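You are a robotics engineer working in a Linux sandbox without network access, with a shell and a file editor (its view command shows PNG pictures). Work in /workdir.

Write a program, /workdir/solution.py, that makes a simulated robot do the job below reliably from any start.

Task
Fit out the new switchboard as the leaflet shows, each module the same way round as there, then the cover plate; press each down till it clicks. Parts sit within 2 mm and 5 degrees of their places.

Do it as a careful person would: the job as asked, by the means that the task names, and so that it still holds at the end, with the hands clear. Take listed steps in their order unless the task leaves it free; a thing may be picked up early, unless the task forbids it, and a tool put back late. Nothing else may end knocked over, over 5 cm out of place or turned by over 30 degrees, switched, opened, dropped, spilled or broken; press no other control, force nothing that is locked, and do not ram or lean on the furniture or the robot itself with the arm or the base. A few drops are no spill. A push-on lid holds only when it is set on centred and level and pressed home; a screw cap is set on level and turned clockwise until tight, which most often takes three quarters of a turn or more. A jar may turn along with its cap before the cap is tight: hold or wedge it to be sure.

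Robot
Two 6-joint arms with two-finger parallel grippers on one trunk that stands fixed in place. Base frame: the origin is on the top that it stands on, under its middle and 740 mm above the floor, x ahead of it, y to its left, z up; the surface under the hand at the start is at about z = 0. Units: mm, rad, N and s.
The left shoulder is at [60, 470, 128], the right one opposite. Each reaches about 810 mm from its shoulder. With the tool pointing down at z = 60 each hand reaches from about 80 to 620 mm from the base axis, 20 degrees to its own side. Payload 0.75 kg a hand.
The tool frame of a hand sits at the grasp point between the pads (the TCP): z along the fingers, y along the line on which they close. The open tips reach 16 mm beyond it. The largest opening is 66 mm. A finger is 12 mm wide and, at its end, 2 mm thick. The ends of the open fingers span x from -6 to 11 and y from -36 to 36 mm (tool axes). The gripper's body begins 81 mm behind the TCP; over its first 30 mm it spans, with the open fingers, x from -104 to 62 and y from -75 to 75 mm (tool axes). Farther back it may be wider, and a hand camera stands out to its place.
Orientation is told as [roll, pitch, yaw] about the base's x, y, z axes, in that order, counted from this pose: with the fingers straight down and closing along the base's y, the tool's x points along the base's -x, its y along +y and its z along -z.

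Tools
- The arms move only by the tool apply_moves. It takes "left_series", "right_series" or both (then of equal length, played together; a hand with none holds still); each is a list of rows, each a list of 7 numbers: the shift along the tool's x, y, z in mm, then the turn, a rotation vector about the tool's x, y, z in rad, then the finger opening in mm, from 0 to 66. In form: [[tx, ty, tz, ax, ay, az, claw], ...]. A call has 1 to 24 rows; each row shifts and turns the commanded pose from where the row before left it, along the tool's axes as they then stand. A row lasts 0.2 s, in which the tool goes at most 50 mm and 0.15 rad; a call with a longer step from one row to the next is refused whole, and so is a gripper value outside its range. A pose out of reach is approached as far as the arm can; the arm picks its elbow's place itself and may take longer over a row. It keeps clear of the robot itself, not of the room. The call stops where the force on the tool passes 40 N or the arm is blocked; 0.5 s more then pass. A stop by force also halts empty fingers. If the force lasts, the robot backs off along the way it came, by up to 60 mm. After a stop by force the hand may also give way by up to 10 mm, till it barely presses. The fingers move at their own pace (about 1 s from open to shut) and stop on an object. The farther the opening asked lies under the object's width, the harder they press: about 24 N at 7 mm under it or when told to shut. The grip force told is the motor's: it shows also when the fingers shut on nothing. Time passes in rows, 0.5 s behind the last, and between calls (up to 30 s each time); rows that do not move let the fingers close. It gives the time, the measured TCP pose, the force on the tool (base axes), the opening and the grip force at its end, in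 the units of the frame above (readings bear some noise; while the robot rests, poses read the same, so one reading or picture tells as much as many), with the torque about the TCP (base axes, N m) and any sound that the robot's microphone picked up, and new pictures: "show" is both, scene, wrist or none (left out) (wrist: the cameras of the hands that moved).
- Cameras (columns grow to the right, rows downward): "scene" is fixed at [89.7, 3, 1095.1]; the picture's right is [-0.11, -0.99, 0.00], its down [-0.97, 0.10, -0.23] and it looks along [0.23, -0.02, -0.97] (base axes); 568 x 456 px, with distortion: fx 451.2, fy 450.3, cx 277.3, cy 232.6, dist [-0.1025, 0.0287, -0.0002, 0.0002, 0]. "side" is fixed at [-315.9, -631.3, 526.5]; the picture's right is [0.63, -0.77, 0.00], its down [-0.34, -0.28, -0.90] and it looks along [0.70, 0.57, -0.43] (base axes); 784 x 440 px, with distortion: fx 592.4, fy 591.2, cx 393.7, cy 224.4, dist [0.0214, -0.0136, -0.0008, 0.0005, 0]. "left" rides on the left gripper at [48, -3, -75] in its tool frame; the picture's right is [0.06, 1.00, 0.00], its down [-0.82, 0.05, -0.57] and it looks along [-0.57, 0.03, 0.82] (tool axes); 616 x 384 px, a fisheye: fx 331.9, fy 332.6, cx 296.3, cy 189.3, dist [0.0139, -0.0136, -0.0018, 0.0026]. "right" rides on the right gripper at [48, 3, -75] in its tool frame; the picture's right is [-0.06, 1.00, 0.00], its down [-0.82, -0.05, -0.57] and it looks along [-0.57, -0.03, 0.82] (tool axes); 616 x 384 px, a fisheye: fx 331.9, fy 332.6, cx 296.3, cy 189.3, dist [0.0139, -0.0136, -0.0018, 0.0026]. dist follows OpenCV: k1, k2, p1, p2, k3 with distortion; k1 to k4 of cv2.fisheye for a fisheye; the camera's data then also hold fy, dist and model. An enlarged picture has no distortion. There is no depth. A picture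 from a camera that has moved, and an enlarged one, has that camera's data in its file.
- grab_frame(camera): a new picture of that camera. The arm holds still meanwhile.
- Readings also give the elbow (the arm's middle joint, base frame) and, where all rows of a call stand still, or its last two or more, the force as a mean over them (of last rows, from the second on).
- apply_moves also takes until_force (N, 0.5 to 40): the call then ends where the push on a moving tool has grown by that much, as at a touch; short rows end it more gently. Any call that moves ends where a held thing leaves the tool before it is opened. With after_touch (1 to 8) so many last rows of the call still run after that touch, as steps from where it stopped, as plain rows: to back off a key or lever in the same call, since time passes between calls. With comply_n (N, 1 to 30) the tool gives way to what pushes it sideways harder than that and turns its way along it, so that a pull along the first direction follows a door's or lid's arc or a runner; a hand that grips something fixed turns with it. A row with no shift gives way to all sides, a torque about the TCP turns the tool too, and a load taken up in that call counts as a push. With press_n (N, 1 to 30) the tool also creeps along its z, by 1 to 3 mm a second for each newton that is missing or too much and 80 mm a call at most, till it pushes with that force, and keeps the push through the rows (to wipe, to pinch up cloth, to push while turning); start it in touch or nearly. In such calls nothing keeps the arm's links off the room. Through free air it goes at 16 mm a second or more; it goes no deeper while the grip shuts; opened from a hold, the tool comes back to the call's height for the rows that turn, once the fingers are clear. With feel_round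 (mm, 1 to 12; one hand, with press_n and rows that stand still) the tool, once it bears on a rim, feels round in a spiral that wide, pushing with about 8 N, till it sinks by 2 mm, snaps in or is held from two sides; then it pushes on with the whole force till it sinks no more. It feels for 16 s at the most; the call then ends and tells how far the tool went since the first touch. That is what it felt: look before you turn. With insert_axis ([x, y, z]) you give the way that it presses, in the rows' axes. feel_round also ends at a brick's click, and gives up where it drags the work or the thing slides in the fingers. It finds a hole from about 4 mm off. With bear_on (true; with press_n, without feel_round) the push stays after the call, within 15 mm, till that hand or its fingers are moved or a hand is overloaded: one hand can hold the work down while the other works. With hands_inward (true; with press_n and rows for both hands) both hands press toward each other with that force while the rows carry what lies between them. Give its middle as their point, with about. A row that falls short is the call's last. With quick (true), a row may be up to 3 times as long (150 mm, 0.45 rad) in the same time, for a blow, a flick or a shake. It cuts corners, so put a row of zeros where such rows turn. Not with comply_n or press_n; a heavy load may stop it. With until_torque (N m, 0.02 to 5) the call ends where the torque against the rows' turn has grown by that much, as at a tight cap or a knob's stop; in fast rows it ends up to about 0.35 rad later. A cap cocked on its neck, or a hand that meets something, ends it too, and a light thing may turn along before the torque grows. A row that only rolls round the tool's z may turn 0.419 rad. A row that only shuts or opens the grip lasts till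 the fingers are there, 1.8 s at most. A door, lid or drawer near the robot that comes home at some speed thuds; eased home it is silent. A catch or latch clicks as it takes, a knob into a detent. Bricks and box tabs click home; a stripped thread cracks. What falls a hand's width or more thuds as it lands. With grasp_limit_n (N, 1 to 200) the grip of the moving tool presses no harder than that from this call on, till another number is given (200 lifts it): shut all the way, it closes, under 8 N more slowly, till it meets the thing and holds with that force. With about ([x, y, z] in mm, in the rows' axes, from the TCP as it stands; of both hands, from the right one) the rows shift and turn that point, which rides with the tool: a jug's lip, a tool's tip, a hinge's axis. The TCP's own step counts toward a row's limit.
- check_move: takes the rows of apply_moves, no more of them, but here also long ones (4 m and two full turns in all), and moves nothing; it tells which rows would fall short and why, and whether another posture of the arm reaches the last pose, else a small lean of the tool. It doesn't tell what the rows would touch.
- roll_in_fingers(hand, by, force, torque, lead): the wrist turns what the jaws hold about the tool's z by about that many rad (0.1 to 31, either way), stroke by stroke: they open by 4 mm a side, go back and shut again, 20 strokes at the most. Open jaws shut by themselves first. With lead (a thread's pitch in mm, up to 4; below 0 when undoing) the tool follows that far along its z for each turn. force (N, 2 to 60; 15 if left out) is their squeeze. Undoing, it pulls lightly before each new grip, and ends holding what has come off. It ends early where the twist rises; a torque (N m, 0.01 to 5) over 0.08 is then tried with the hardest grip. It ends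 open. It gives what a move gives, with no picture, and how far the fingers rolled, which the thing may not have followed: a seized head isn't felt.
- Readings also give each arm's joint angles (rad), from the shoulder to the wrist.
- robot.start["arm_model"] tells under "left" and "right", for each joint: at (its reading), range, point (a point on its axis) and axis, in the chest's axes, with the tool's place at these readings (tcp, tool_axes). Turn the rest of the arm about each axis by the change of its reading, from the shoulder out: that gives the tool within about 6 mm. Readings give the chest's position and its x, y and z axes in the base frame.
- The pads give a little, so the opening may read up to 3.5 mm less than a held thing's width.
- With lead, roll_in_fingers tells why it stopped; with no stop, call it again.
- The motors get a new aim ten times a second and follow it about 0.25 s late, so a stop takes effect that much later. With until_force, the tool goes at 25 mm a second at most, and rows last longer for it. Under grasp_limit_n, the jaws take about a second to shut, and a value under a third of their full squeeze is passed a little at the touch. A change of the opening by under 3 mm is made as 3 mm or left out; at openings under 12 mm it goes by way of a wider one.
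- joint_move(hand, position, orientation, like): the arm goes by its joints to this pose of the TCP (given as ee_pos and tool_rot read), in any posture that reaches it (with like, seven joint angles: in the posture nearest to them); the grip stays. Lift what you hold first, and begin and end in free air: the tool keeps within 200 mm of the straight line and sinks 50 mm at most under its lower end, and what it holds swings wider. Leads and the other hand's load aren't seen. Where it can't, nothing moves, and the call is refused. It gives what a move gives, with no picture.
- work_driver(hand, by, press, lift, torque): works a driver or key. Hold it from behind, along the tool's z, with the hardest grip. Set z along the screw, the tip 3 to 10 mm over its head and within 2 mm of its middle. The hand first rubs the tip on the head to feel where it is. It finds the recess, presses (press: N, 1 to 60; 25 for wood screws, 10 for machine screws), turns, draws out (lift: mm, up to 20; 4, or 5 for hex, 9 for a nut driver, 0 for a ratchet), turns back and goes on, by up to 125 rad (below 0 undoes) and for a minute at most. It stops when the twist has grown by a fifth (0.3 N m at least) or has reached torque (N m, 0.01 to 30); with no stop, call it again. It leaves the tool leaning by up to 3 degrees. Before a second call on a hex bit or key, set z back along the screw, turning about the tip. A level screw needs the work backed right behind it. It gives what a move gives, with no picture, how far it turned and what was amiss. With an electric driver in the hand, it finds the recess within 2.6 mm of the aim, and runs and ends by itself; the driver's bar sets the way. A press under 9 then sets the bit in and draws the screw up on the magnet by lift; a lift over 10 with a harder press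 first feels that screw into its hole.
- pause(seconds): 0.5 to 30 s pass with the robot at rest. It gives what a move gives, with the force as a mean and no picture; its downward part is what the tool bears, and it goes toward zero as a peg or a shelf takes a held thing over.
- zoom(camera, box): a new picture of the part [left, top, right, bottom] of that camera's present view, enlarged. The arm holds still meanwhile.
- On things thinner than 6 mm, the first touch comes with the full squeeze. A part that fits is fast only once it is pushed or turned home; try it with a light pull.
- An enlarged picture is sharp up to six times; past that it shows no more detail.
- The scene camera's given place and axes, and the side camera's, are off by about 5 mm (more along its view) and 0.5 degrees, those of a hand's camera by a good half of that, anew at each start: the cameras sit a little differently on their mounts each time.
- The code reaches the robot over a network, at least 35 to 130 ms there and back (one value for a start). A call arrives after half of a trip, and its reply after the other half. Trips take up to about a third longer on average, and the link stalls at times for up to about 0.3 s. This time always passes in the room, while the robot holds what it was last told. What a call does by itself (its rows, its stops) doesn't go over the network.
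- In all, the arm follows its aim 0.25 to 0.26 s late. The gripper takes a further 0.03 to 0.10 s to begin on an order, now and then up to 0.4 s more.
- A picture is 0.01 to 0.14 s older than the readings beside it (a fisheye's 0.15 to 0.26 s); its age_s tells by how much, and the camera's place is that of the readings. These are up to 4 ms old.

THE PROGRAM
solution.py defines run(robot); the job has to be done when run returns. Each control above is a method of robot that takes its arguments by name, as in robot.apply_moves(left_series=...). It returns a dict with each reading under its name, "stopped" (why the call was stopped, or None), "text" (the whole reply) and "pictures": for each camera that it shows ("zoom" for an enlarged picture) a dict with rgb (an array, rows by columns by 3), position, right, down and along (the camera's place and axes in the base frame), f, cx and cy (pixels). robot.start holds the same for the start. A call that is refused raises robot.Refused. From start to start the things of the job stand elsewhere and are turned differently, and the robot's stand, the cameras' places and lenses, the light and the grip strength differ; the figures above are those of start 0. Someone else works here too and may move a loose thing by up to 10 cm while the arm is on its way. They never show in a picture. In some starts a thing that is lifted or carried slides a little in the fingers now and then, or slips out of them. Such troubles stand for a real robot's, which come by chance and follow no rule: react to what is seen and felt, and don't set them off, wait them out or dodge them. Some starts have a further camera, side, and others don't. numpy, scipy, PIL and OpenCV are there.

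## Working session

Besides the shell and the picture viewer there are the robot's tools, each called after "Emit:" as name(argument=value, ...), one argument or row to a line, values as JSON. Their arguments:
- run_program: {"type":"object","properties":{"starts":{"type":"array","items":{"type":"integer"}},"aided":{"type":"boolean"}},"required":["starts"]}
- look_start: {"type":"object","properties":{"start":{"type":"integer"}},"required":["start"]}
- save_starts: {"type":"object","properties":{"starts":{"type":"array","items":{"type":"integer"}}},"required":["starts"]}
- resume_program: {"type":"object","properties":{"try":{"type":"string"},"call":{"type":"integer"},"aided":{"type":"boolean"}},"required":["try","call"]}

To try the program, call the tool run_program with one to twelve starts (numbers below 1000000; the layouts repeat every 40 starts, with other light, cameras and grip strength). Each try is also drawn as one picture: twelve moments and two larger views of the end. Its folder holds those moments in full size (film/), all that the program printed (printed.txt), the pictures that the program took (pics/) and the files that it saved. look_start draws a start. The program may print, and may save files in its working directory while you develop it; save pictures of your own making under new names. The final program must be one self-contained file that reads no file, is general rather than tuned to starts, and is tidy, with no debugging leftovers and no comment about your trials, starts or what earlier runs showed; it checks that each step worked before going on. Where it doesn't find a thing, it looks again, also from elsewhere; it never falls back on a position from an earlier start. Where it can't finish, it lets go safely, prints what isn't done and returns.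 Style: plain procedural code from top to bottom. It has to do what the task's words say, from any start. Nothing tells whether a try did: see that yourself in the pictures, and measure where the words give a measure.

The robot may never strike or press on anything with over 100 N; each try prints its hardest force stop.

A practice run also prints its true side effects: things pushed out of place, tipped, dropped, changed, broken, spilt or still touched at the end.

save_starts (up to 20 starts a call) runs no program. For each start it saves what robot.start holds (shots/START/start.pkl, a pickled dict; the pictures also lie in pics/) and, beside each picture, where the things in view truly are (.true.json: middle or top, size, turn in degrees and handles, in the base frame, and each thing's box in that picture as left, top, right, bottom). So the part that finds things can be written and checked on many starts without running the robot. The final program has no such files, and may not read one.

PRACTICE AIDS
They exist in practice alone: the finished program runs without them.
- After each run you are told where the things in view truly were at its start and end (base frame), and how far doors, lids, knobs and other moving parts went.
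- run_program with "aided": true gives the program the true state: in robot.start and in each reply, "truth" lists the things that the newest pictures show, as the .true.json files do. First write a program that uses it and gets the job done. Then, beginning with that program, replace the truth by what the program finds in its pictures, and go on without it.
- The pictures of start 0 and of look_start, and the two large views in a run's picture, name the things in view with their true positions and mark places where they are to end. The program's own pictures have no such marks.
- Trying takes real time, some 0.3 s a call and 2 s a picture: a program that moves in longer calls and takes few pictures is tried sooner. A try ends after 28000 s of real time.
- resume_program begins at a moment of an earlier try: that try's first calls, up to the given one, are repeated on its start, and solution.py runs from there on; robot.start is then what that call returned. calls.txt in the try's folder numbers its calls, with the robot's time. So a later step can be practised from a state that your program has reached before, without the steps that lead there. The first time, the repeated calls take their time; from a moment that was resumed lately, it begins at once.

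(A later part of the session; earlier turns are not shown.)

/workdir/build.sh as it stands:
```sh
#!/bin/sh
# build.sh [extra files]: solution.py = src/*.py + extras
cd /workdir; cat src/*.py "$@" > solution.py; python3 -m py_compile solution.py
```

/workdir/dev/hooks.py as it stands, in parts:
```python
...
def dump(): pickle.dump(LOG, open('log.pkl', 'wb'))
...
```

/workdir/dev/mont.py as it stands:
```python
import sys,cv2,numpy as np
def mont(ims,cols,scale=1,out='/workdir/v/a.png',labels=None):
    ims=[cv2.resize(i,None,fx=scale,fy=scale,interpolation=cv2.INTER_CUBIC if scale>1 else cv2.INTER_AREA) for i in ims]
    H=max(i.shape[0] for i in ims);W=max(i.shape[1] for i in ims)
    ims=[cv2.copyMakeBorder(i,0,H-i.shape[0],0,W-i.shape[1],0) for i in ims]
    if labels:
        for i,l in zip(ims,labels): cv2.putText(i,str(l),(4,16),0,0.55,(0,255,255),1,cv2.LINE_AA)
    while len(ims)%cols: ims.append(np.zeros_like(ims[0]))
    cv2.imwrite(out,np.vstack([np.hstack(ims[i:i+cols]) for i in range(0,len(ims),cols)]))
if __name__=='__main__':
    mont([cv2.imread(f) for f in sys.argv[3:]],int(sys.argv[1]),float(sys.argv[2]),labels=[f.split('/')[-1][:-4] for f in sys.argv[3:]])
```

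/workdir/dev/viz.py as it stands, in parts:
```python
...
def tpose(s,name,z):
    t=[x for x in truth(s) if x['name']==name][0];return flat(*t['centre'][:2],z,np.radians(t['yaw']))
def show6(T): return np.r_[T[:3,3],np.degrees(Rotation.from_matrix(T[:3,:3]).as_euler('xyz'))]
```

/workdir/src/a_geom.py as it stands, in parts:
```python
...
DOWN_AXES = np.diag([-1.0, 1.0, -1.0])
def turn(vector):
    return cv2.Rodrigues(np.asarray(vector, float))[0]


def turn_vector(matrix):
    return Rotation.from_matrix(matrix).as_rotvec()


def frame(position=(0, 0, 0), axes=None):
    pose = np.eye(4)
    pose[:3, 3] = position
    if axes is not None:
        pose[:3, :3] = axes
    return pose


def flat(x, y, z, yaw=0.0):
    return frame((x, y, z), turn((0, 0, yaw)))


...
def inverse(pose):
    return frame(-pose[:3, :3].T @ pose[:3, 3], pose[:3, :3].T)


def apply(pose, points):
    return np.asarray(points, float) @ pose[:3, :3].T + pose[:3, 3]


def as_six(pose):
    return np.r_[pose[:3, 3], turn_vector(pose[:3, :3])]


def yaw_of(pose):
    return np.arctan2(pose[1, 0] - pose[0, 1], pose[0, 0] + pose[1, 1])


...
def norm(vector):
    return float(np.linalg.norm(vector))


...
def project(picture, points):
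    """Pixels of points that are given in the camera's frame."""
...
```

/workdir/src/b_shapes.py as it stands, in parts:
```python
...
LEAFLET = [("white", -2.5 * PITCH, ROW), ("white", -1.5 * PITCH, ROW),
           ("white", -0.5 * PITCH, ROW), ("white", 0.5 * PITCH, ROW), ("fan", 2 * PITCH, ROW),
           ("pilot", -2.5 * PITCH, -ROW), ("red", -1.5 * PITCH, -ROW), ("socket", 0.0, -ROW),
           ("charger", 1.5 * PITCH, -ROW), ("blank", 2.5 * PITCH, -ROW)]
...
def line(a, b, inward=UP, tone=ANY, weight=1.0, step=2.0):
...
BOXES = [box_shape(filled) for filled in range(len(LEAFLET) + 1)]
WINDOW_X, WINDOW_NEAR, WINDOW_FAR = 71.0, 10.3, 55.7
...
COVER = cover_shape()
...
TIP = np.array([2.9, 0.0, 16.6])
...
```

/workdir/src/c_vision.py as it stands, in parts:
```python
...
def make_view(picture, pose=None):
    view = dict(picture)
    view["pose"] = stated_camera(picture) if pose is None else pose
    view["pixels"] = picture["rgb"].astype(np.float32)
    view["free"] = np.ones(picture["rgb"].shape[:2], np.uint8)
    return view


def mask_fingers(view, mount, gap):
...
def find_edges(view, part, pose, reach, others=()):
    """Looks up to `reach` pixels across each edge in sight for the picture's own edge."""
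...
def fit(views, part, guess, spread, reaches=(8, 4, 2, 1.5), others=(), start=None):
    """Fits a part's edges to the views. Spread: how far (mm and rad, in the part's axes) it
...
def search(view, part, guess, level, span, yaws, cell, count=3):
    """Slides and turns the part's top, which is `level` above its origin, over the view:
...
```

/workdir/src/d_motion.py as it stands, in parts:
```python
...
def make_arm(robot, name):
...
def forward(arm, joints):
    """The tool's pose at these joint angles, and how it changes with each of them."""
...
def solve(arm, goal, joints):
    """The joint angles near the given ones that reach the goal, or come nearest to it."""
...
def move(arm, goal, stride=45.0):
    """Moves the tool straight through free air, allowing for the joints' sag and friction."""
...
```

Emit:
run_program(
  starts=[29],
)

```text
start 29: the program crashed; ended at 12 s after 6 calls; force stops 0; side effects: none; picture: runs/011_start29/film.png
truly, at the start (base frame, mm): switchboard box middle [231.0, -23.0, 24.0], turned 11.0 degrees; white switch module middle [446.0, 406.0, 20.0], turned -88.0 degrees; white switch module middle [365.0, 243.0, 20.0], turned -88.0 degrees; white switch module middle [449.0, 300.0, 20.0], turned -88.0 degrees; white switch module middle [360.0, 404.0, 20.0], turned -88.0 degrees; fan regulator module middle [366.0, 183.0, 24.0], turned -88.0 degrees; pilot lamp module middle [447.0, 353.0, 19.0], turned -88.0 degrees; red switch module middle [363.0, 298.0, 20.0], turned -88.0 degrees; socket module middle [452.0, 186.0, 18.0], turned -88.0 degrees; charger module middle [451.0, 246.0, 18.0], turned -88.0 degrees; blank module middle [361.0, 351.0, 18.0], turned -88.0 degrees; cover plate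 middle [336.0, -323.0, 19.0], turned 17.0 degrees; module tray middle [406.0, 290.0, 6.0], turned -88.0 degrees; switchboard leaflet middle [626.0, -36.0, 133.0], turned -92.0 degrees; cover tray middle [355.0, -288.0, 9.0], turned -91.0 degrees
truly, at the end (base frame, mm): switchboard box middle [231.0, -23.0, 24.0], turned 11.0 degrees; white switch module middle [446.0, 406.0, 20.0], turned -88.0 degrees; white switch module middle [365.0, 243.0, 20.0], turned -88.0 degrees; white switch module middle [449.0, 300.0, 20.0], turned -88.0 degrees; white switch module middle [360.0, 404.0, 20.0], turned -88.0 degrees; fan regulator module middle [366.0, 183.0, 24.0], turned -88.0 degrees; pilot lamp module middle [447.0, 353.0, 19.0], turned -88.0 degrees; red switch module middle [363.0, 298.0, 20.0], turned -88.0 degrees; socket module middle [452.0, 186.0, 18.0], turned -88.0 degrees; charger module middle [451.0, 246.0, 18.0], turned -88.0 degrees; blank module middle [361.0, 351.0, 18.0], turned -88.0 degrees; cover plate middle [336.0, -323.0, 19.0], turned 17.0 degrees; cover tray middle [355.0, -288.0, 9.0], turned -91.0 degrees; folded yellow baby t-shirt middle [270.0, -755.0, 30.0], turned -89.0 degrees; folded yellow baby t-shirt middle [278.0, -752.0, 10.0], turned -91.0 degrees; module tray middle [406.0, 290.0, 6.0], turned -88.0 degrees
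0.1, 110.8]
left_tool_rot: [-0.1, -0.152, 0.047]
left_wrist_force: [4.4, -13.9, 0.6]
left_torque: [0.23, 0.16, 0.04]
left_finger_gap: 66.1
left_gripper_force: 0.0
left_joint angles: [1.337, 0.405, 0.0, 1.412, -0.138, 1.201, 1.417]
left_elbow: [100.1, 301.9, 380.1]
left hand out of reach, approached as far as the arm can: row 11 (row 11: the arm would meet the robot's body; short by 5.0 mm and 0.122 rad)
right_ee_pos: [248.8, -450.6, 218.5]
right_tool_rot: [0.015, -0.003, -0.004]
right_wrist_force: [3.8, 0.3, 0.9]
right_torque: [-0.04, -0.15, -0.02]
right_finger_gap: 66.1
right_gripper_force: 0.0
right_joint angles: [0.086, -0.567, 0.0, 2.121, 0.016, 1.585, 0.087]
right_elbow: [-51.1, -478.9, 413.1]
left joints allow a turn about the tool's z of: [0.873, -1.571]
chest position: [0.1, -0.2, 127.9]
chest axes: [[1.0, 0.0, 0.0], [0.0, 1.0, 0.0], [0.0, 0.0, 1.0]]
time: 11.4
left_ee_pos: [198.7, 0.2, 110.9]
left_tool_rot: [-0.101, -0.152, 0.047]
left_wrist_force: [3.1, -12.9, 0.1]
left_torque: [0.23, 0.11, 0.07]
left_finger_gap: 66.1
left_gripper_force: 0.0
left_joint angles: [1.337, 0.405, 0.0, 1.412, -0.138, 1.201, 1.417]
left_elbow: [100.1, 301.9, 380.1]
left hand out of reach, approached as far as the arm can: row 1 (row 1: the arm would meet the robot's body; short by 42.0 mm and 0.035 rad)
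right_ee_pos: [248.8, -450.6, 218.5]
right_tool_rot: [0.015, -0.003, -0.004]
right_wrist_force: [4.0, 0.3, 1.5]
right_torque: [-0.06, -0.16, -0.03]
right_finger_gap: 66.1
right_gripper_force: 0.1
right_joint angles: [0.086, -0.567, 0.0, 2.121, 0.016, 1.585, 0.
Traceback (most recent call last):
  File "solution.py", line 630, in run
    print(robot.check_move(left_series=[[-30,0,0,0,0,0,66],[0,0,0,0,0,1.0,66],[0,0,0,0,0,1.0,66],[300,0,0,0,0,0,66]]))
          ~~~~~~~~~~~~~~~~^^^^^^^^^^^^^^^^^^^^^^^^^^^^^^^^^^^^^^^^^^^^^^^^^^^^^^^^^^^^^^^^^^^^^^^^^^^^^^^^^^^^^^^^^^^
  File "solution.py", line 617, in call
    if h: line += f"{h} rows={len(kw[h+'_series'])} claw={kw[h+'_series'][-1][6]:.0f} p={r[h+'_ee_pos']} rot={r[h+'_tool_rot']} F={r[h+'_wrist_force']} gap={r[h+'_finger_gap']} grip={r[h+'_gripper_force']} q={r[h+'_joint angles']}"
                                                                                         ~^^^^^^^^^^^^^
KeyError: 'left_ee_pos'
```

```bash
cd /workdir && sed -i "s/            if h: line/            if h and name == 'apply_moves': line/" dev/hooks.py
cat > dev/e3.py <<'E'
def down(x,y,z,yaw=0,tilt=0): return flat(x,y,z,yaw)@frame(axes=turn((0,tilt,0))@DOWN_AXES)
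def run(robot):
    L,R=make_arm(robot,'left'),make_arm(robot,'right')
    move(R,down(250,-450,220));out=[]
    import re
    for yaw in np.radians(np.arange(-240,100,30)):
        move(L,down(330,110,130,yaw))
        A=forward(L,L.aim)[0]
        for tilt in(0,-.3,.3):
          for z in(65,110):
            for y in(-80,-40,0,40,80,140):
                P=[A]+[down(x,y,z,yaw,tilt) for x in np.arange(280,50,-10)]
                rows=[[*map(float,as_six(inverse(a)@b)),66] for a,b in zip(P,P[1:])]
                r=robot.check_move(left_series=rows);out.append((yaw,tilt,z,y,r))
    pickle.dump(out,open('out.pkl','wb'))
E
./build.sh dev/hooks.py dev/e3.py
```

```text
(no output)
```

Emit:
run_program(
  starts=[39],
)

```text
start 39: the program ran to its end; ended at 68 s after 446 calls; force stops 0; side effects: none; picture: runs/012_start39/film.png
truly, at the start (base frame, mm): switchboard box middle [187.0, 13.0, 24.0], turned 3.0 degrees; white switch module middle [302.0, 434.0, 20.0], turned -91.0 degrees; white switch module middle [214.0, 274.0, 20.0], turned -91.0 degrees; white switch module middle [301.0, 328.0, 20.0], turned -91.0 degrees; white switch module middle [216.0, 435.0, 20.0], turned -91.0 degrees; fan regulator module middle [213.0, 214.0, 24.0], turned -91.0 degrees; pilot lamp module middle [301.0, 381.0, 19.0], turned -91.0 degrees; red switch module middle [215.0, 329.0, 20.0], turned -91.0 degrees; socket module middle [299.0, 213.0, 18.0], turned -91.0 degrees; charger module middle [300.0, 273.0, 18.0], turned -91.0 degrees; blank module middle [215.0, 382.0, 18.0], turned -91.0 degrees; cover plate middle [77.0, -224.0, 17.0], turned -54.0 degrees; module tray middle [257.0, 320.0, 6.0], turned -91.0 degrees; cover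 tray middle [178.0, -234.0, 9.0], turned -98.0 degrees; folded yellow baby t-shirt middle [120.0, -705.0, 30.0], turned -89.0 degrees; folded yellow baby t-shirt middle [128.0, -702.0, 10.0], turned -91.0 degrees
truly, at the end (base frame, mm): switchboard box middle [187.0, 13.0, 24.0], turned 3.0 degrees; white switch module middle [302.0, 434.0, 20.0], turned -91.0 degrees; white switch module middle [214.0, 274.0, 20.0], turned -91.0 degrees; white switch module middle [301.0, 328.0, 20.0], turned -91.0 degrees; white switch module middle [216.0, 435.0, 20.0], turned -91.0 degrees; fan regulator module middle [213.0, 214.0, 24.0], turned -91.0 degrees; pilot lamp module middle [301.0, 381.0, 19.0], turned -91.0 degrees; red switch module middle [215.0, 329.0, 20.0], turned -91.0 degrees; socket module middle [299.0, 213.0, 18.0], turned -91.0 degrees; charger module middle [300.0, 273.0, 18.0], turned -91.0 degrees; blank module middle [215.0, 382.0, 18.0], turned -91.0 degrees; cover plate middle [77.0, -224.0, 17.0], turned -54.0 degrees; switchboard leaflet middle [475.0, 0.0, 133.0], turned -92.0 degrees; module tray middle [257.0, 320.0, 6.0], turned -91.0 degrees; cover tray middle [178.0, -234.0, 9.0], turned -98.0 degrees; folded yellow baby t-shirt middle [120.0, -705.0, 30.0], turned -89.0 degrees
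```

```bash
cd /workdir && python3 - <<'E'
import pickle,numpy as np
o=pickle.load(open('runs/012_start39/out.pkl','rb'))
for k in (2,200,290): print(o[k][:4],{a:str(b)[:700] for a,b in o[k][4].items()})
E
```

```text
(np.float64(-4.1887902047863905), 0, 65, 0) {'stopped': 'None', 'text': 'left hand would fall short: row 1, 2, 3, 4, 5, 6, 7, 8, 9, 10, 11, 12, 13, 14, 15, 16, 17, 18, 19, 20, 21, 22, 23 (row 1: joint 6 at its end (1 is at the shoulder); short by 103.0 mm and 0.017 rad; no clear posture reaches the last pose from here)', 'left hand would fall short': 'row 1, 2, 3, 4, 5, 6, 7, 8, 9, 10, 11, 12, 13, 14, 15, 16, 17, 18, 19, 20, 21, 22, 23 (row 1: joint 6 at its end (1 is at the shoulder); short by 103.0 mm and 0.017 rad; no clear posture reaches the last pose from here)', 'pictures': '{}'}
(np.float64(-1.5707963267948966), -0.3, 110, 0) {'stopped': 'None', 'text': "left hand would fall short: row 14, 15, 16, 17, 18, 19, 20, 21, 22, 23 (row 14: the arm would meet the robot's body; short by 7.0 mm and 0.0 rad; no clear posture reaches the last pose from here; it does with the tool turned by [0.0, 0.506, -0.157] rad about the base axes)", 'left hand would fall short': "row 14, 15, 16, 17, 18, 19, 20, 21, 22, 23 (row 14: the arm would meet the robot's body; short by 7.0 mm and 0.0 rad; no clear posture reaches the last pose from here; it does with the tool turned by [0.0, 0.506, -0.157] rad about the base axes)", 'pictures': '{}'}
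(np.float64(0.0), 0, 65, 0) {'stopped': 'None', 'text': "left hand would fall short: row 13, 14, 15, 16, 17, 18, 19, 20, 21, 22, 23 (row 13: the arm would meet the robot's body; short by 9.0 mm and 0.0 rad; no clear posture reaches the last pose from here)", 'left hand would fall short': "row 13, 14, 15, 16, 17, 18, 19, 20, 21, 22, 23 (row 13: the arm would meet the robot's body; short by 9.0 mm and 0.0 rad; no clear posture reaches the last pose from here)", 'pictures': '{}'}
```

```bash
cd /workdir && python3 - <<'E'
import pickle,numpy as np,re
o=pickle.load(open('runs/012_start39/out.pkl','rb'))
T={}
for yaw,tilt,z,y,r in o:
    m=re.search(r'\(row (\d+): ([^;]*); short by ([\d.]+)',r['text'])
    if not m: v='ok '
    elif 'body' in m.group(2): v='%3d'%(280-10*(int(m.group(1))-1)+float(m.group(3))) if m.group(1)!='1' else 'B1 '
    else: v=m.group(2)[:1]+m.group(1).ljust(2)
    T.setdefault((tilt,round(np.degrees(yaw))),[]).append(v)
print('tilt yaw | z=65: y=-80,-40,0,40,80,140 | z=110')
for k in sorted(T): print(k,' '.join(T[k][:6]),'|',' '.join(T[k][6:]))
print(o[-1][4]['text'][:200]);print(o[5][4]['text'][:200])
E
```

```text
tilt yaw | z=65: y=-80,-40,0,40,80,140 | z=110
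(-0.3, -240) j1  j1  j1  j1  j1  j1  | j1  j1  j1  j1  j1  j1 
(-0.3, -210) t1  t1  126 117 107  94 | t1  t1  128 117 107  94
(-0.3, -180) t1  121 111 103  94  80 | t1  t1  112 103  94  80
(-0.3, -150) 129 121 112 103  94  81 | t1  122 112 103  94  81
(-0.3, -120) 149 139 130 120 110  96 | 149 140 130 121 111  97
(-0.3, -90) 175 165 157 148 138 125 | 175 167 157 148 139 125
(-0.3, -60) 206 196 188 178 168 155 | 206 198 189 179 170 155
(-0.3, -30) 232 222 214 205 195 181 | 232 224 214 205 196 182
(-0.3, 0) 248 238 229 220 210 196 | 247 239 229 220 210 198
(-0.3, 30) t1  236 228 219 209 195 | t1  238 228 219 210 196
(-0.3, 60) t1  t1  211 202 193 178 | t1  t1  211 202 194 178
(-0.3, 90) t1  t1  182 174 164 152 | t1  t1  184 174 165 152
(0, -240) j1  j1  j1  j1  j1  j2  | j1  j1  j1  j1  j1  j2 
(0, -210) t1  179 169 161 152 139 | t1  179 171 161 152 139
(0, -180) t1  179 169 161 152 139 | t1  179 171 161 152 139
(0, -150) t1  179 169 161 152 139 | t1  179 171 161 152 139
(0, -120) t1  179 171 161 152 139 | t1  179 171 161 152 139
(0, -90) t1  179 169 161 152 138 | t1  179 171 161 152 139
(0, -60) t1  179 169 161 152 139 | t1  179 171 161 152 139
(0, -30) t1  179 169 161 152 139 | t1  179 171 161 152 139
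(0, 0) t1  178 169 161 152 138 | t1  179 169 161 152 139
(0, 30) t1  179 169 161 152 139 | t1  179 171 161 152 139
(0, 60) t1  179 169 161 152 139 | t1  179 171 161 152 139
(0, 90) t1  179 169 161 152 138 | t1  179 171 161 152 139
(0.3, -240) j1  j1  j1  j1  j1  j3  | j1  j1  j1  j1  j1  j3 
(0.3, -210) 232 222 214 205 195 181 | 232 224 215 205 196 182
(0.3, -180) 248 238 229 220 210 196 | 247 239 230 220 211 198
(0.3, -150) t1  236 228 219 209 195 | t1  238 228 219 210 196
(0.3, -120) t1  t1  211 202 193 178 | t1  t1  211 203 194 180
(0.3, -90) t1  t1  184 174 164 152 | t1  t1  184 174 165 152
(0.3, -60) t1  t1  153 144 135 120 | t1  t1  154 145 135 120
(0.3, -30) t1  t1  126 117 107  94 | t1  t1  128 117 107  94
(0.3, 0) t1  120 111 102  93  80 | t1  t1  112 102  93  81
(0.3, 30) 129 121 112 103  94  80 | t1  121 112 103  94  81
(0.3, 60) 149 139 130 120 110  96 | 149 140 130 121 111  97
(0.3, 90) 175 165 157 148 138 124 | 174 167 157 148 139 125
left hand would fall short: row 17, 18, 19, 20, 21, 22, 23 (row 17: the arm would meet the robot's body; short by 5.0 mm and 0.0 rad; no clear posture reaches the last pose from here; it does with the
left hand would fall short: row 2, 3, 4, 5, 6, 7, 8, 9, 10, 11, 12, 13, 14, 15, 16, 17, 18, 19, 20, 21, 22, 23 (row 2: joint 6 at its end (1 is at the shoulder); short by 12.0 mm and 0.017 rad; no cle
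```

```bash
cd /workdir
cat > /tmp/r.py <<'E'
exec(open('dev/viz.py').read())
out={}
for s in (0,2,13,29):
    L=pickle.load(open(f'runs/009_start{s}/log.pkl','rb'));B=tpose(s,'switchboard box',47)
    for tag,h,p,pose,q,mount,gap,g in L[:-1]:
        if tag not in('b','box'):continue
        v=make_view(p,pose@mount);mask_fingers(v,mount,gap)
        rs=[fit([v],BOXES[0],c,[10,10,15,.08,.08,.15],(14,8,4,2,1.5)) for c in search(v,BOXES[0],B,0,(50,50),np.radians(np.arange(-12,13,2)),2.5,3)]
        r=max(rs,key=lambda r:r['share'])
        true=B@inverse(r['pose'])@pose
        E=as_six(inverse(pose)@true);Ew=turn_vector(true[:3,:3]@pose[:3,:3].T)
        print(s,h[0],q.round(1),'%.2f %3d'%(r['share'],r['count']),'tool',E[:3].round(1),np.degrees(E[3:]).round(1),'base',(true-pose)[:3,3].round(1),np.degrees(Ew).round(1))
        if r['share']>.75: out.setdefault((s,h),[]).append((q,pose,r['pose'],B,L[-1][1][h]))
pickle.dump(out,open('/tmp/err.pkl','wb'))
E
python3 /tmp/r.py
```

```text
0 l [ 1.3  0.3  1.3 -0.   1.5  1.3] 0.94 720 tool [-4.4 -9.3  1.9] [ 0.2 -3.9  2.4] base [ 4.5 -9.3 -2. ] [-0.2 -3.9 -2.4]
0 l [ 1.1  0.6  1.1 -0.   1.5  1.1] 0.96 717 tool [-4.6 -7.7  1.8] [-0.6 -3.7  2.5] base [ 4.6 -7.7 -1.9] [ 0.6 -3.6 -2.6]
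0 l [ 1.   0.5  1.2 -0.   1.5 -0.2] 1.00 733 tool [-8.8  2.1  1.4] [-3.9 -0.3  2.6] base [ 5.2 -7.4 -1.5] [ 1.2 -3.7 -2.7]
0 l [ 1.   0.8  0.4 -0.1  2.2 -0.2] 1.00 840 tool [-8.   0.1  0.6] [-3.4 -0.3  0.1] base [ 2.7 -7.  -2.8] [ 0.9 -3.1 -1.1]
0 l [ 0.9  0.6  1.  -0.   1.6 -1.2] 0.93 701 tool [-2.5  8.4  1.2] [-2.   3.3  2.4] base [ 5.4 -7.  -1.4] [ 1.5 -3.5 -2.4]
0 l [1.1 1.  0.3 0.  1.9 2.3] 0.93 681 tool [ 5.7 -4.8  2.7] [ 3.2 -2.   1.3] base [ 2.3 -7.1 -2.7] [ 0.6 -3.7 -1.2]
0 l [ 1.1  0.3  1.6 -0.2  1.   0.6] 0.96 620 tool [-8.8 -6.7  1.7] [-1.6 -2.6  4.2] base [  3.6 -10.5   1. ] [ 0.8 -3.7 -3.5]
0 r [ 1.1  0.5  1.2 -0.   1.5  1.1] 0.95 666 tool [-7.2  2.   1.1] [ 0.7 -2.2  4.6] base [ 7.1  2.  -1.2] [-0.7 -2.3 -4.6]
0 r [ 1.   0.4  1.4  0.   1.4 -0.2] 0.89 632 tool [-3.5 -6.3  0.7] [ 1.9 -0.1  4.5] base [ 7.2  1.  -0.7] [-0.6 -1.8 -4.5]
0 r [ 1.   0.6  0.8 -0.1  2.  -0.2] 0.94 778 tool [-4.5 -6.2 -0.8] [ 1.7 -0.2  5.6] base [ 7.4  2.  -0.5] [-1.  -3.1 -4.9]
0 r [ 0.9  0.5  1.1 -0.   1.5 -1.3] 0.87 663 tool [ 3.7 -6.4  0.4] [1.  1.7 4.7] base [ 7.4  0.7 -0.4] [-0.7 -1.9 -4.7]
0 r [ 1.   0.6  0.9 -0.   1.6 -3.1] 0.97 631 tool [6.1 4.9 1.1] [-2.3  0.4  4.8] base [ 7.6  2.2 -1. ] [-0.9 -2.1 -4.8]
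0 r [ 1.   0.6  0.9 -0.   1.6 -3.1] 0.97 630 tool [5.7 4.9 1.2] [-2.2  0.3  4.8] base [ 7.2  1.9 -1.1] [-0.9 -2.  -4.8]
2 l [ 1.3  0.3  1.3 -0.   1.6  1.3] 0.93 594 tool [ 2.9  7.7 -0.2] [-0.5 -0.1 -0.4] base [-2.9  7.7  0.3] [ 0.5 -0.1  0.4]
2 l [ 1.3  0.5  1.2 -0.   1.5  1.3] 0.98 645 tool [ 2.4  7.5 -0.1] [-0.6 -0.1 -0.3] base [-2.3  7.5  0.3] [ 0.6 -0.1  0.3]
2 l [ 1.2  0.4  1.3 -0.   1.4  0. ] 0.98 725 tool [7.8 0.7 0.4] [ 0.   0.5 -0.3] base [-2.2  7.5 -0.4] [0.4 0.2 0.3]
2 l [1.2 0.6 0.8 0.  2.  0. ] 0.99 769 tool [6.9 0.2 1.5] [-0.1  0.4 -0.4] base [-2.3  6.7  0.5] [ 0.4 -0.   0.3]
2 l [ 1.1  0.5  1.2 -0.   1.4 -1.1] 0.98 778 tool [ 4.5 -6.3 -0.1] [ 0.5  0.3 -0.4] base [-2.4  7.4  0.2] [0.6 0.2 0.4]
2 l [1.3 0.8 0.7 0.  1.7 2.5] 0.98 646 tool [-5.7  4.9 -0.1] [-0.  -0.7 -0.4] base [-2.5  7.1  0.1] [ 0.7 -0.2  0.4]
2 l [ 1.3  0.4  1.5 -0.2  1.1  1.2] 0.95 623 tool [ 3.8  7.4 -1.1] [-0.6  0.  -0.3] base [-2.6  7.9 -0.3] [ 0.5 -0.   0.4]
2 r [ 1.2  0.2  1.7 -0.   1.4  1.2] 0.93 487 tool [ 7.3 14.3 -3.8] [-1.2 -3.7 -3.4] base [-6.6 14.9  2.7] [ 1.  -3.5  3.6]
2 r [ 1.1  0.2  1.7 -0.   1.3  0.1] 0.98 678 tool [-8.9 13.3 -2.7] [ 2.7 -2.9 -3.7] base [-6.5 14.6  2.7] [ 1.  -3.8  3.7]
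2 r [ 1.1  0.2  1.6 -0.   1.4  0.1] 0.99 664 tool [-9.  12.6 -3.5] [ 2.9 -2.7 -3.3] base [-6.1 14.4  2.9] [ 0.9 -3.7  3.5]
2 r [ 1.1  0.2  1.6 -0.   1.4  0.1] 0.98 668 tool [-9.3 12.6 -3.1] [ 3.  -2.7 -3.3] base [-6.  14.6  2.5] [ 0.9 -3.8  3.5]
2 r [ 1.1  0.2  1.6 -0.   1.4  0.1] 0.99 672 tool [-9.4 12.7 -3.2] [ 3.  -2.7 -3.4] base [-6.  14.7  2.6] [ 0.9 -3.8  3.5]
2 r [ 1.3 -0.1  2.1  0.2  0.8  0.5] 0.95 687 tool [-1.6 17.1  1.4] [ 0.3 -3.2 -4.8] base [-9.5 13.8  4. ] [ 2.1 -4.1  3.6]
13 l [1.3 0.3 1.3 0.  1.5 1.3] 0.99 601 tool [-10.2   5.8   2.6] [-2.  -2.3 -1.4] base [10.2  5.9 -2.5] [ 2.  -2.4  1.3]
13 l [ 1.3  0.5  1.1 -0.   1.5  1.3] 0.99 669 tool [-9.7  6.4  3.1] [-2.1 -2.2 -1.2] base [ 9.7  6.4 -2.9] [ 2.1 -2.2  1.2]
13 l [ 1.2  0.4  1.3  0.   1.4 -0. ] 0.97 723 tool [ 2.1 11.8  2.4] [-2.4  1.4 -1.1] base [10.2  6.3 -2.4] [ 2.2 -1.7  1.1]
13 l [ 1.2  0.7  0.7 -0.   2.  -0. ] 0.98 818 tool [ 0.7 10.1  1.6] [-2.5  1.4 -2.6] base [ 9.   4.6 -1.4] [ 2.5 -2.4  1.8]
13 l [ 1.1  0.5  1.2  0.   1.5 -1.1] 0.97 737 tool [10.4  4.3  2.1] [-0.   3.1 -1.4] base [ 9.5  5.9 -2.1] [ 2.5 -1.9  1.4]
13 l [ 1.3  0.8  0.6 -0.   1.7  2.4] 0.97 654 tool [-8.1 -6.3  3.3] [ 1.1 -2.8 -1.8] base [ 8.9  5.2 -3.3] [ 2.2 -2.1  1.8]
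13 l [ 1.3  0.3  1.6 -0.2  1.   0.8] 0.97 616 tool [-3.8 10.1  3.9] [-2.4 -0.6 -0.3] base [ 9.7  5.7 -2.6] [ 1.5 -1.8  0.9]
13 r [ 1.2  0.3  1.5 -0.   1.3  1.2] 1.00 695 tool [-4.6  7.1 -2.7] [-0.8 -1.3  1. ] base [4.5 7.2 2.6] [ 0.8 -1.3 -1. ]
13 r [ 1.1  0.2  1.6 -0.   1.3 -0.1] 0.99 696 tool [-7.3 -2.1 -2.5] [ 0.9 -0.9  1. ] base [4.6 6.1 2.5] [ 0.5 -1.2 -1. ]
13 r [ 1.1  0.4  1.2 -0.   1.9 -0.1] 0.98 799 tool [-6.7 -2.1 -3.9] [ 0.9 -1.   1.5] base [4.7 6.3 1.8] [ 0.4 -1.6 -1.2]
13 r [ 1.   0.3  1.5 -0.   1.4 -1.2] 0.98 780 tool [-1.7 -7.4 -2.3] [1.3 0.5 1. ] base [5.  5.7 2.3] [ 0.4 -1.3 -1. ]
13 r [ 1.2  0.4  1.3 -0.   1.4 -3.1] 0.99 636 tool [ 8.1  1.5 -2.4] [-1.   1.1  1.1] base [5.  6.5 2.5] [ 0.6 -1.4 -1.1]
13 r [ 1.2  0.4  1.3 -0.   1.4 -3.1] 1.00 640 tool [ 8.3  1.5 -2.6] [-1.   1.1  1.1] base [5.  6.8 2.6] [ 0.6 -1.4 -1.1]
29 l [ 1.3  0.3  1.3 -0.   1.5  1.3] 0.99 670 tool [ 4.8  3.1 -1.7] [ 1.7  1.1 -0.2] base [-4.8  3.1  1.7] [-1.7  1.1  0.2]
29 l [ 1.3  0.5  1.2 -0.   1.4  1.3] 0.98 734 tool [ 4.7  3.  -1.3] [ 1.7  1.  -0.3] base [-4.7  3.   1.3] [-1.7  1.   0.3]
29 l [ 1.2  0.4  1.4 -0.   1.4  0. ] 0.95 733 tool [ 4.2 -2.8 -1.2] [ 1.6 -1.1 -0.3] base [-4.1  2.8  1.3] [-1.6  1.1  0.3]
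29 l [1.2 0.6 0.9 0.  2.  0. ] 1.00 813 tool [ 3.8 -2.2  0.8] [ 1.6 -1.1  0.5] base [-3.5  2.8  0.4] [-1.6  1.2 -0. ]
29 l [ 1.1  0.4  1.3  0.   1.4 -1.1] 0.98 714 tool [ 0.1 -4.4 -1. ] [-0.2 -1.8 -0.2] base [-3.5  2.6  1.1] [-1.6  0.9  0.2]
29 l [1.3 0.7 0.8 0.  1.6 2.5] 0.98 696 tool [-1.1  5.2 -1.6] [-0.3  1.8 -0. ] base [-4.4  2.9  1.5] [-1.6  0.9  0. ]
29 l [ 1.3  0.4  1.4 -0.1  1.2  1.5] 0.97 695 tool [ 4.1  3.7 -2.1] [ 1.5  1.1 -0.5] base [-4.7  3.5  1.1] [-1.6  1.   0.2]
29 r [ 1.2  0.1  1.7 -0.   1.4  1.2] 0.90 479 tool [-1.4 11.7 -3.1] [ 0.  -2.6  1.4] base [ 1.3 11.9  2.5] [-0.  -2.6 -1.2]
29 r [ 1.1  0.2  1.6 -0.   1.3  0.1] 0.97 599 tool [-10.8   4.4  -2.3] [ 2.4 -1.   1.2] base [ 1.3 11.5  2.3] [-0.2 -2.6 -1.2]
29 r [ 1.1  0.2  1.6 -0.   1.3  0. ] 0.96 590 tool [-10.8   4.2  -2.3] [ 2.4 -1.   1.1] base [ 1.4 11.5  2.3] [-0.2 -2.6 -1.1]
29 r [ 1.1  0.2  1.6 -0.   1.3  0. ] 0.97 596 tool [-10.9   4.5  -2. ] [ 2.4 -1.   1.2] base [ 1.2 11.7  2. ] [-0.3 -2.6 -1.2]
29 r [ 1.1  0.2  1.6 -0.   1.3  0. ] 0.97 594 tool [-10.9   4.4  -2.1] [ 2.4 -1.   1.1] base [ 1.2 11.7  2.1] [-0.3 -2.6 -1.1]
29 r [ 1.3 -0.1  2.2  0.1  0.8  0.8] 0.94 818 tool [-4.4 12.1  2.3] [ 0.3 -1.7 -0.2] base [-2.1 12.7  2.1] [ 0.6 -1.6 -0.3]
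```

```bash
cd /workdir && cat > /tmp/r.py <<'E'
exec(open('dev/viz.py').read())
from scipy.optimize import least_squares
D=pickle.load(open('/tmp/err.pkl','rb'))
for (s,h),obs in D.items():
    arm=SimpleNamespace(**obs[0][4]);B=obs[0][3]
    O=[(solve(arm,pose,q.copy()),inverse(pose)@bp) for q,pose,bp,_,_ in obs]
    def res(x,O,known):
        Bx=B@flat(x[6],x[7],0,x[8]/57.3)
        r=[as_six(inverse(Bx)@forward(arm,q+x[:6]/57.3)[0]@C)*[1,1,1,150,150,150] for q,C in O]
        return np.r_[np.ravel(r),x[:6]/[1,.7,1,2,2,2.5]*.5,x[6:]*(3 if known else 0.001)]
    a=least_squares(res,np.zeros(9),args=(O,1));r=res(a.x,O,1)[:6*len(O)].reshape(-1,6)
    print(s,h,'dq',a.x[:6].round(1),'rms',r.std(0).round(2))
    for sub in ([0],[0,2]):
        b=least_squares(res,np.zeros(9),args=([O[i] for i in sub],0));r=res(b.x,O,0)[:6*len(O)].reshape(-1,6)
        print('    ',sub,b.x.round(1),'max',np.abs(r).max(0).round(1))
E
python3 /tmp/r.py
```

```text
0 left dq [ 1.3  1.  -1.3 -3.6 -0.9 -1.2] rms [0.43 0.29 0.61 0.23 0.28 0.13]
     [0] [  0.    0.2   0.2  -3.7  -1.3   0.1 -14.4  11.    2.3] max [5.3 2.1 0.6 1.2 0.9 0.6]
     [0, 2] [ 0.   0.3 -0.1 -3.7 -1.2 -1.3 -9.6  9.6  0.9] max [1.3 1.2 0.4 0.3 0.6 0.4]
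0 right dq [ 0.2  0.8 -1.2 -2.  -0.1  4.9] rms [0.66 0.41 0.45 0.28 0.63 0.17]
     [0] [-0.   0.1  0.1 -2.3 -0.7  0.1  0.5 -1.2  4.8] max [7.  6.6 1.3 2.3 0.9 1. ]
     [0, 2] [ 0.  -0.4  0.8 -2.1 -0.9  4.4  5.1 -1.8  0.4] max [0.6 0.7 0.6 0.3 1.1 0.3]
2 left dq [ 0.1 -1.1  1.8 -0.2 -0.   0.4] rms [0.56 0.6  0.73 0.18 0.37 0.11]
     [0] [ 0.  -0.  -0.  -0.2  0.5  0.  -2.4 -6.6 -0.4] max [0.5 1.4 0.8 0.6 0.6 0.2]
     [0, 2] [ 0.   0.2 -0.3 -0.1  0.5  0.6 -2.4 -7.   0.2] max [0.7 1.  0.5 0.4 0.9 0.1]
2 right dq [ 3.   0.3 -0.9 -3.1 -1.9 -0.5] rms [0.54 0.29 0.48 0.06 0.65 0.15]
     [0] [  0.   -0.1  -0.3  -3.   -1.7   0.3   7.6 -24.8  -3.1] max [3.  2.2 3.4 0.3 3.  0.3]
     [0, 2] [  0.   -0.1  -0.4  -3.   -1.9  -0.5   7.9 -23.6  -2.3] max [1.6 1.5 2.  0.2 1.9 0.2]
13 left dq [-0.2  0.5 -0.1 -2.6  1.   1.7] rms [0.76 0.42 0.48 0.28 0.07 0.25]
     [0] [-0.   0.2  0.3 -2.8  0.9  0.2 -0.3 -3.9 -1.3] max [4.4 4.  0.8 1.6 0.6 0.6]
     [0, 2] [-0.   0.3  0.1 -2.5  1.1  2.  -1.8 -2.2  0.5] max [0.9 0.6 1.  0.5 0.1 0.4]
13 right dq [ 0.2  0.7 -1.5 -1.  -0.3  1.1] rms [0.33 0.6  0.31 0.24 0.15 0.08]
     [0] [ 0.  -0.2 -0.3 -1.  -0.8  0.   3.2 -1.6  1.2] max [0.7 1.6 0.3 0.7 0.6 0.1]
     [0, 2] [ 0.  -0.2 -0.3 -1.  -0.7  1.1  4.3 -2.1  0.2] max [0.5 0.7 0.4 0.5 0.3 0.1]
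29 left dq [-0.2 -1.6  2.2  1.4 -1.7 -0.1] rms [0.46 0.97 0.95 0.32 0.29 0.09]
     [0] [-0.  -0.1 -0.2  1.5 -1.  -0.  -0.9 -8.6 -0.1] max [0.3 0.6 0.9 0.7 0.6 0.3]
     [0, 2] [-0.  -0.  -0.2  1.5 -1.  -0.4 -1.4 -8.8 -0.5] max [0.4 0.4 0.6 0.5 0.4 0.2]
29 right dq [ 1.7  1.4 -2.2 -2.5  0.1  3.2] rms [0.18 0.15 0.35 0.25 0.38 0.14]
     [0] [  0.   -0.1  -0.2  -2.5  -0.6   0.2   2.9 -12.    1.7] max [2.9 1.8 1.5 0.8 1.9 1.1]
     [0, 2] [  0.   -0.1  -0.2  -2.5  -0.5   1.8   4.9 -13.5   0.1] max [1.6 0.3 0.5 0.6 0.4 0.7]
```

```bash
cd /workdir
cat > /tmp/r.py <<'E'
exec(open('dev/viz.py').read())
def wr(pose,h):
    w=apply(pose,(0,0,-200))-(60,470*h,128)
    return norm(w),np.arctan2(-h*w[1],w[0])
for s in range(40):
    B=tpose(s,'switchboard box',47);line=[]
    for k,(kind,x,y) in enumerate(LEAFLET+[('cover',0,0)]):
        best={}
        for h in(1,-1):
            for t in(0,.15,-.15,.3,-.3,.45,-.45):
                P=B@frame((x,y,33 if k<10 else 25),turn((0,t,0))@DOWN_AXES)@frame(-TIP)
                d,a=wr(P,h)
                if d<595 and a<1.29 and h not in best: best[h]=t
        if k<10: line.append(('L%d'%round(abs(best[1])/.15)) if 1 in best and abs(best[1])<.4 else ('R%d'%round(abs(best[-1])/.15)) if -1 in best else 'L3' if 1 in best else 'XX')
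        else: line.append('cov R%d'%round(abs(best[-1])/.15) if -1 in best else 'cov XX')
    print(s,B[:2,3].astype(int),int(np.degrees(yaw_of(B))),' '.join(line))
E
python3 /tmp/r.py
```

```text
0 [333 -13] -88 L0 L0 L0 L1 L2 L0 L0 L0 L1 L1 cov R0
1 [296 -33] -168 R0 R0 R0 R0 R0 L0 L0 L0 L0 L0 cov R0
2 [237 -29] 43 L2 L1 L0 L0 L0 L1 L1 L0 L0 L0 cov R0
3 [335  -8] -179 R0 L2 L1 L1 L0 L0 L0 L0 L0 L0 cov R0
4 [315 -15] 9 L0 L0 L0 L0 L0 L0 L0 L1 L2 R0 cov R0
5 [349 -54] 4 L0 L0 L0 L1 L2 R0 R0 R0 R0 R0 cov R0
6 [327 -18] -93 L0 L0 L0 L1 L2 L0 L0 L0 L1 L1 cov R0
7 [318 -34] -20 L0 L0 L0 L0 L1 L0 L0 L1 L2 R0 cov R0
8 [363 -27] -100 L0 L1 L2 L2 R0 L0 L0 L0 L1 L2 cov R0
9 [299 -27] -77 L0 L0 L0 L1 L2 L0 L0 L0 L1 L2 cov R0
10 [326 -13] 5 L0 L0 L0 L0 L0 L0 L0 L1 L2 R0 cov R0
11 [280 -17] 94 L1 L0 L0 L0 L0 L1 L1 L0 L0 L0 cov R0
12 [195  25] 103 R1 R2 R3 R3 XX L0 L0 L0 L0 L0 cov R1
13 [251 -32] -69 L0 L0 L0 L0 L1 L0 L0 L0 L1 L1 cov R0
14 [259   3] -180 L0 L0 L0 L0 L0 L0 L0 L0 L0 L0 cov R0
15 [286  20] 130 L0 L0 L0 L0 L0 L0 L0 L0 L0 L0 cov R0
16 [312 -38] -156 R0 R0 R0 R0 R0 L0 L0 L0 L0 L0 cov R0
17 [235 -22] -149 L0 L0 L0 L0 L1 L0 L0 L0 L1 L2 cov R0
18 [275  59] -11 L0 L0 L0 L0 L0 L0 L0 L0 L0 L0 cov R0
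19 [314  18] -10 L0 L0 L0 L0 L0 L0 L0 L0 L0 L1 cov R0
20 [373 -19] 172 R0 R0 L2 L2 L1 L2 L1 L0 L0 L0 cov R0
21 [368 -45] 91 R0 L2 L1 L1 L0 R0 R0 L2 L1 L0 cov R0
22 [307 -24] 164 L2 L2 L1 L0 L0 L0 L0 L0 L0 L0 cov R0
23 [326  -8] -90 L0 L0 L0 L1 L2 L0 L0 L0 L0 L1 cov R0
24 [244  23] -106 L0 L0 L0 L0 L0 L0 L0 L0 L0 L1 cov R0
25 [261  21] -165 L0 L0 L0 L0 L0 L0 L0 L0 L0 L0 cov R0
26 [370 -17] -81 L0 L0 L1 L2 R0 L0 L0 L0 L1 L2 cov R0
27 [304 -22] -14 L0 L0 L0 L0 L0 L0 L0 L1 L2 L2 cov R0
28 [306  30] -103 L0 L0 L0 L0 L0 L0 L0 L0 L0 L0 cov R0
29 [231 -23] 11 L1 L1 L0 L0 L0 L1 L1 L0 L0 L0 cov R0
30 [310 -12] -10 L0 L0 L0 L0 L0 L0 L0 L1 L2 L2 cov R0
31 [346 -32] 80 L2 L1 L0 L0 L0 R0 R0 L2 L1 L0 cov R0
32 [234 -29] 68 L2 L1 L1 L0 L0 L1 L1 L0 L0 L0 cov R0
33 [306 -51] 9 L0 L0 L0 L0 L0 R0 R0 R0 R0 R0 cov R0
34 [305 -16] 167 L2 L1 L1 L0 L0 L0 L0 L0 L0 L0 cov R0
35 [345  -5] -168 R0 R0 L2 L2 L1 L0 L0 L0 L0 L0 cov R0
36 [307 -38] -171 R0 R0 R0 R0 R0 L0 L0 L0 L0 L0 cov R0
37 [204  52] -178 L0 L0 L0 L0 L2 L0 L0 L0 L1 L1 cov R1
38 [374  11] 177 R1 L2 L1 L1 L0 L0 L0 L0 L0 L0 cov R1
39 [187  13] 3 L2 L1 L1 L0 L0 R2 L2 L1 L0 L0 cov R1
```

```bash
cd /workdir
cat > /tmp/r.py <<'E'
exec(open('dev/viz.py').read())
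ims=[]
for s,tags in ((0,('tray','cover2')),(13,('tray','cover1')),(29,('tray','box'))):
    L=pickle.load(open(f'runs/009_start{s}/log.pkl','rb'))
    for e in L[:-1]:
        if e[0] in tags: ims.append(e[2]['rgb'][:,:,::-1].copy())
mont(ims,2,1)
E
python3 /tmp/r.py
```

```text
(no output)
```

View /workdir/v/a.png

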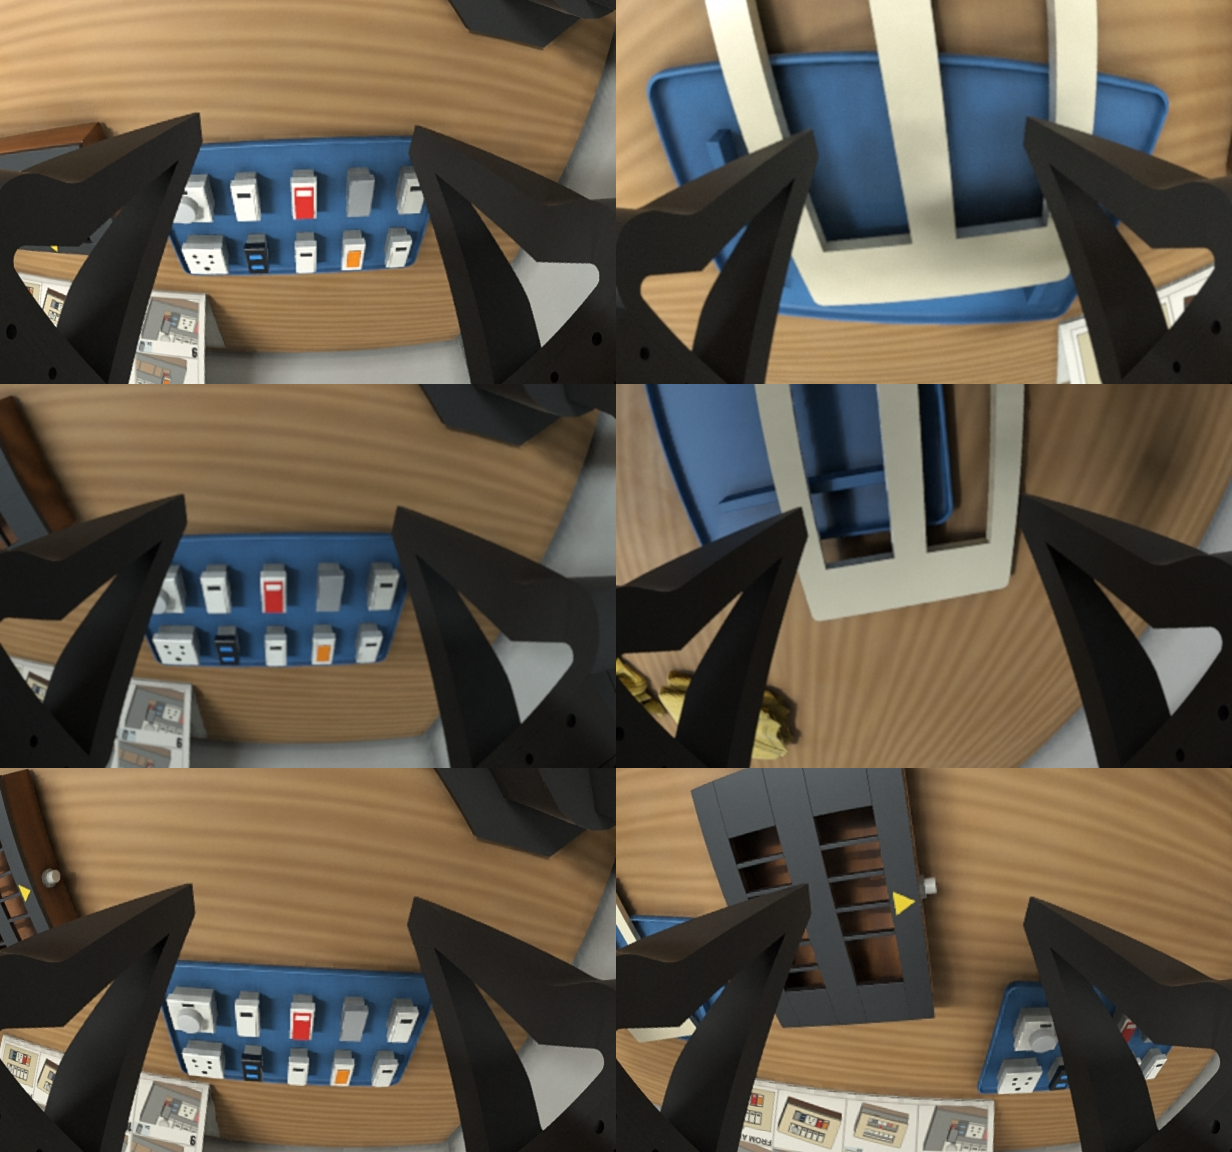

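```bash
cd /workdir && cat > /tmp/r.py <<'E'
exec(open('dev/viz.py').read())
V=[]
for s in (0,2,13,29):
    L=pickle.load(open(f'runs/009_start{s}/log.pkl','rb'));C=tpose(s,'cover plate',15)
    for tag,h,p,pose,q,mount,gap,g in L[:-1]:
        if not tag.startswith('cover'):continue
        v=make_view(p,pose@mount);mask_fingers(v,mount,gap)
        rs=[fit([v],COVER,c,[10,10,15,.12,.12,.15],(14,8,4,2,1.5)) for c in search(v,COVER,C,8,(120,120),np.radians(np.arange(0,180,4)),2.5,4)]
        r=max(rs,key=lambda r:r['share'])
        e,t,a,tr=find_edges(v,COVER,r['pose'],6)
        to=inverse(v['pose'])@r['pose'];px=project(v,apply(to,e[:,:3]))
        sc=((project(v,apply(to,e[:,:3]+.1*e[:,6:9]))-px)*a).sum(1)/.1
        d=((t-px)*a).sum(1)/sc
        eye=apply(inverse(r['pose']),v['pose'][:3,3]);facing=((eye-e[:,:3])*e[:,6:9]).sum(1)<0
        o=[]
        for name,m in (('outx',abs(e[:,0])>112),('outy',abs(e[:,1])>73),('winx',abs(abs(e[:,0])-WINDOW_X)<.01),('near',abs(abs(e[:,1])-WINDOW_NEAR)<.01),('far',abs(abs(e[:,1])-WINDOW_FAR)<.01)):
            o.append(name+' '+'/'.join('%4.1f'%np.median(d[m&(tr>.5)&(facing==f)]) if (m&(tr>.5)&(facing==f)).sum()>3 else '  - ' for f in(False,True)))
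        print(s,tag,'%.2f %d'%(r['share'],r['count']),show6(r['pose']).round(0),*o)
E
python3 /tmp/r.py
```

```text
0 cover 0.80 412 [ 284. -303.   11.   -1.   -3.   -7.] outx  0.0/-0.1 outy -0.0/  -  winx -0.3/-1.3 near -0.1/-0.7 far   - /-1.0
0 cover1 0.98 293 [ 287. -311.   15.    0.   -5.   -7.] outx -0.0/  -  outy -0.0/  -  winx   - /-0.0 near -0.2/  -  far   - /-0.5
0 cover2 0.83 218 [ 290. -312.   14.   -0.   -5.   -8.] outx -0.0/  -  outy  0.0/  -  winx   - /-0.0 near -0.1/  -  far   - /-0.6
2 cover 1.00 343 [ 308. -420.    4.   -1.    3.   27.] outx -0.2/ 0.0 outy -0.8/-0.0 winx   - /-0.3 near -0.2/-0.4 far -0.2/-0.4
2 cover1 1.00 308 [ 321. -398.   15.   -1.   -1. -154.] outx -0.1/  -  outy -0.2/  -  winx   - /-0.0 near -0.2/  -  far   - /-0.3
2 cover2 0.98 255 [ 325. -402.   15.   -1.   -1. -155.] outx -0.0/  -  outy -0.1/  -  winx   - /-0.0 near -0.0/  -  far   - /-0.3
13 cover 0.62 307 [ 427. -392.   13.    9.    0.  106.] outx  0.5/-0.0 outy -0.0/-0.0 winx -0.2/-0.4 near -5.1/-7.1 far -9.5/-0.2
13 cover1 0.86 275 [ 437. -389.   17.   11.   -0.  105.] outx -0.1/  -  outy -0.2/  -  winx   - /-0.1 near -0.0/-1.1 far   - /-0.3
13 cover2 0.72 161 [ 527. -365.    7.    6.   -1.  110.] outx -0.0/  -  outy -0.0/ 0.0 winx   - / 0.0 near -0.0/ 0.1 far -1.3/-0.8
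29 cover 1.00 502 [ 323. -320.    6.   -2.    3.   18.] outx -0.2/-0.0 outy -0.3/-0.1 winx -0.0/-0.7 near -0.1/-0.2 far -0.2/-0.3
29 cover1 1.00 308 [ 329. -320.   15.   -1.    2.   18.] outx -0.1/  -  outy -0.2/  -  winx   - /-0.1 near -0.1/  -  far   - /-0.2
29 cover2 0.94 255 [ 332. -324.   15.   -1.    2.   17.] outx -0.1/  -  outy -0.4/  -  winx   - /-0.1 near -0.0/  -  far   - /-0.1
```

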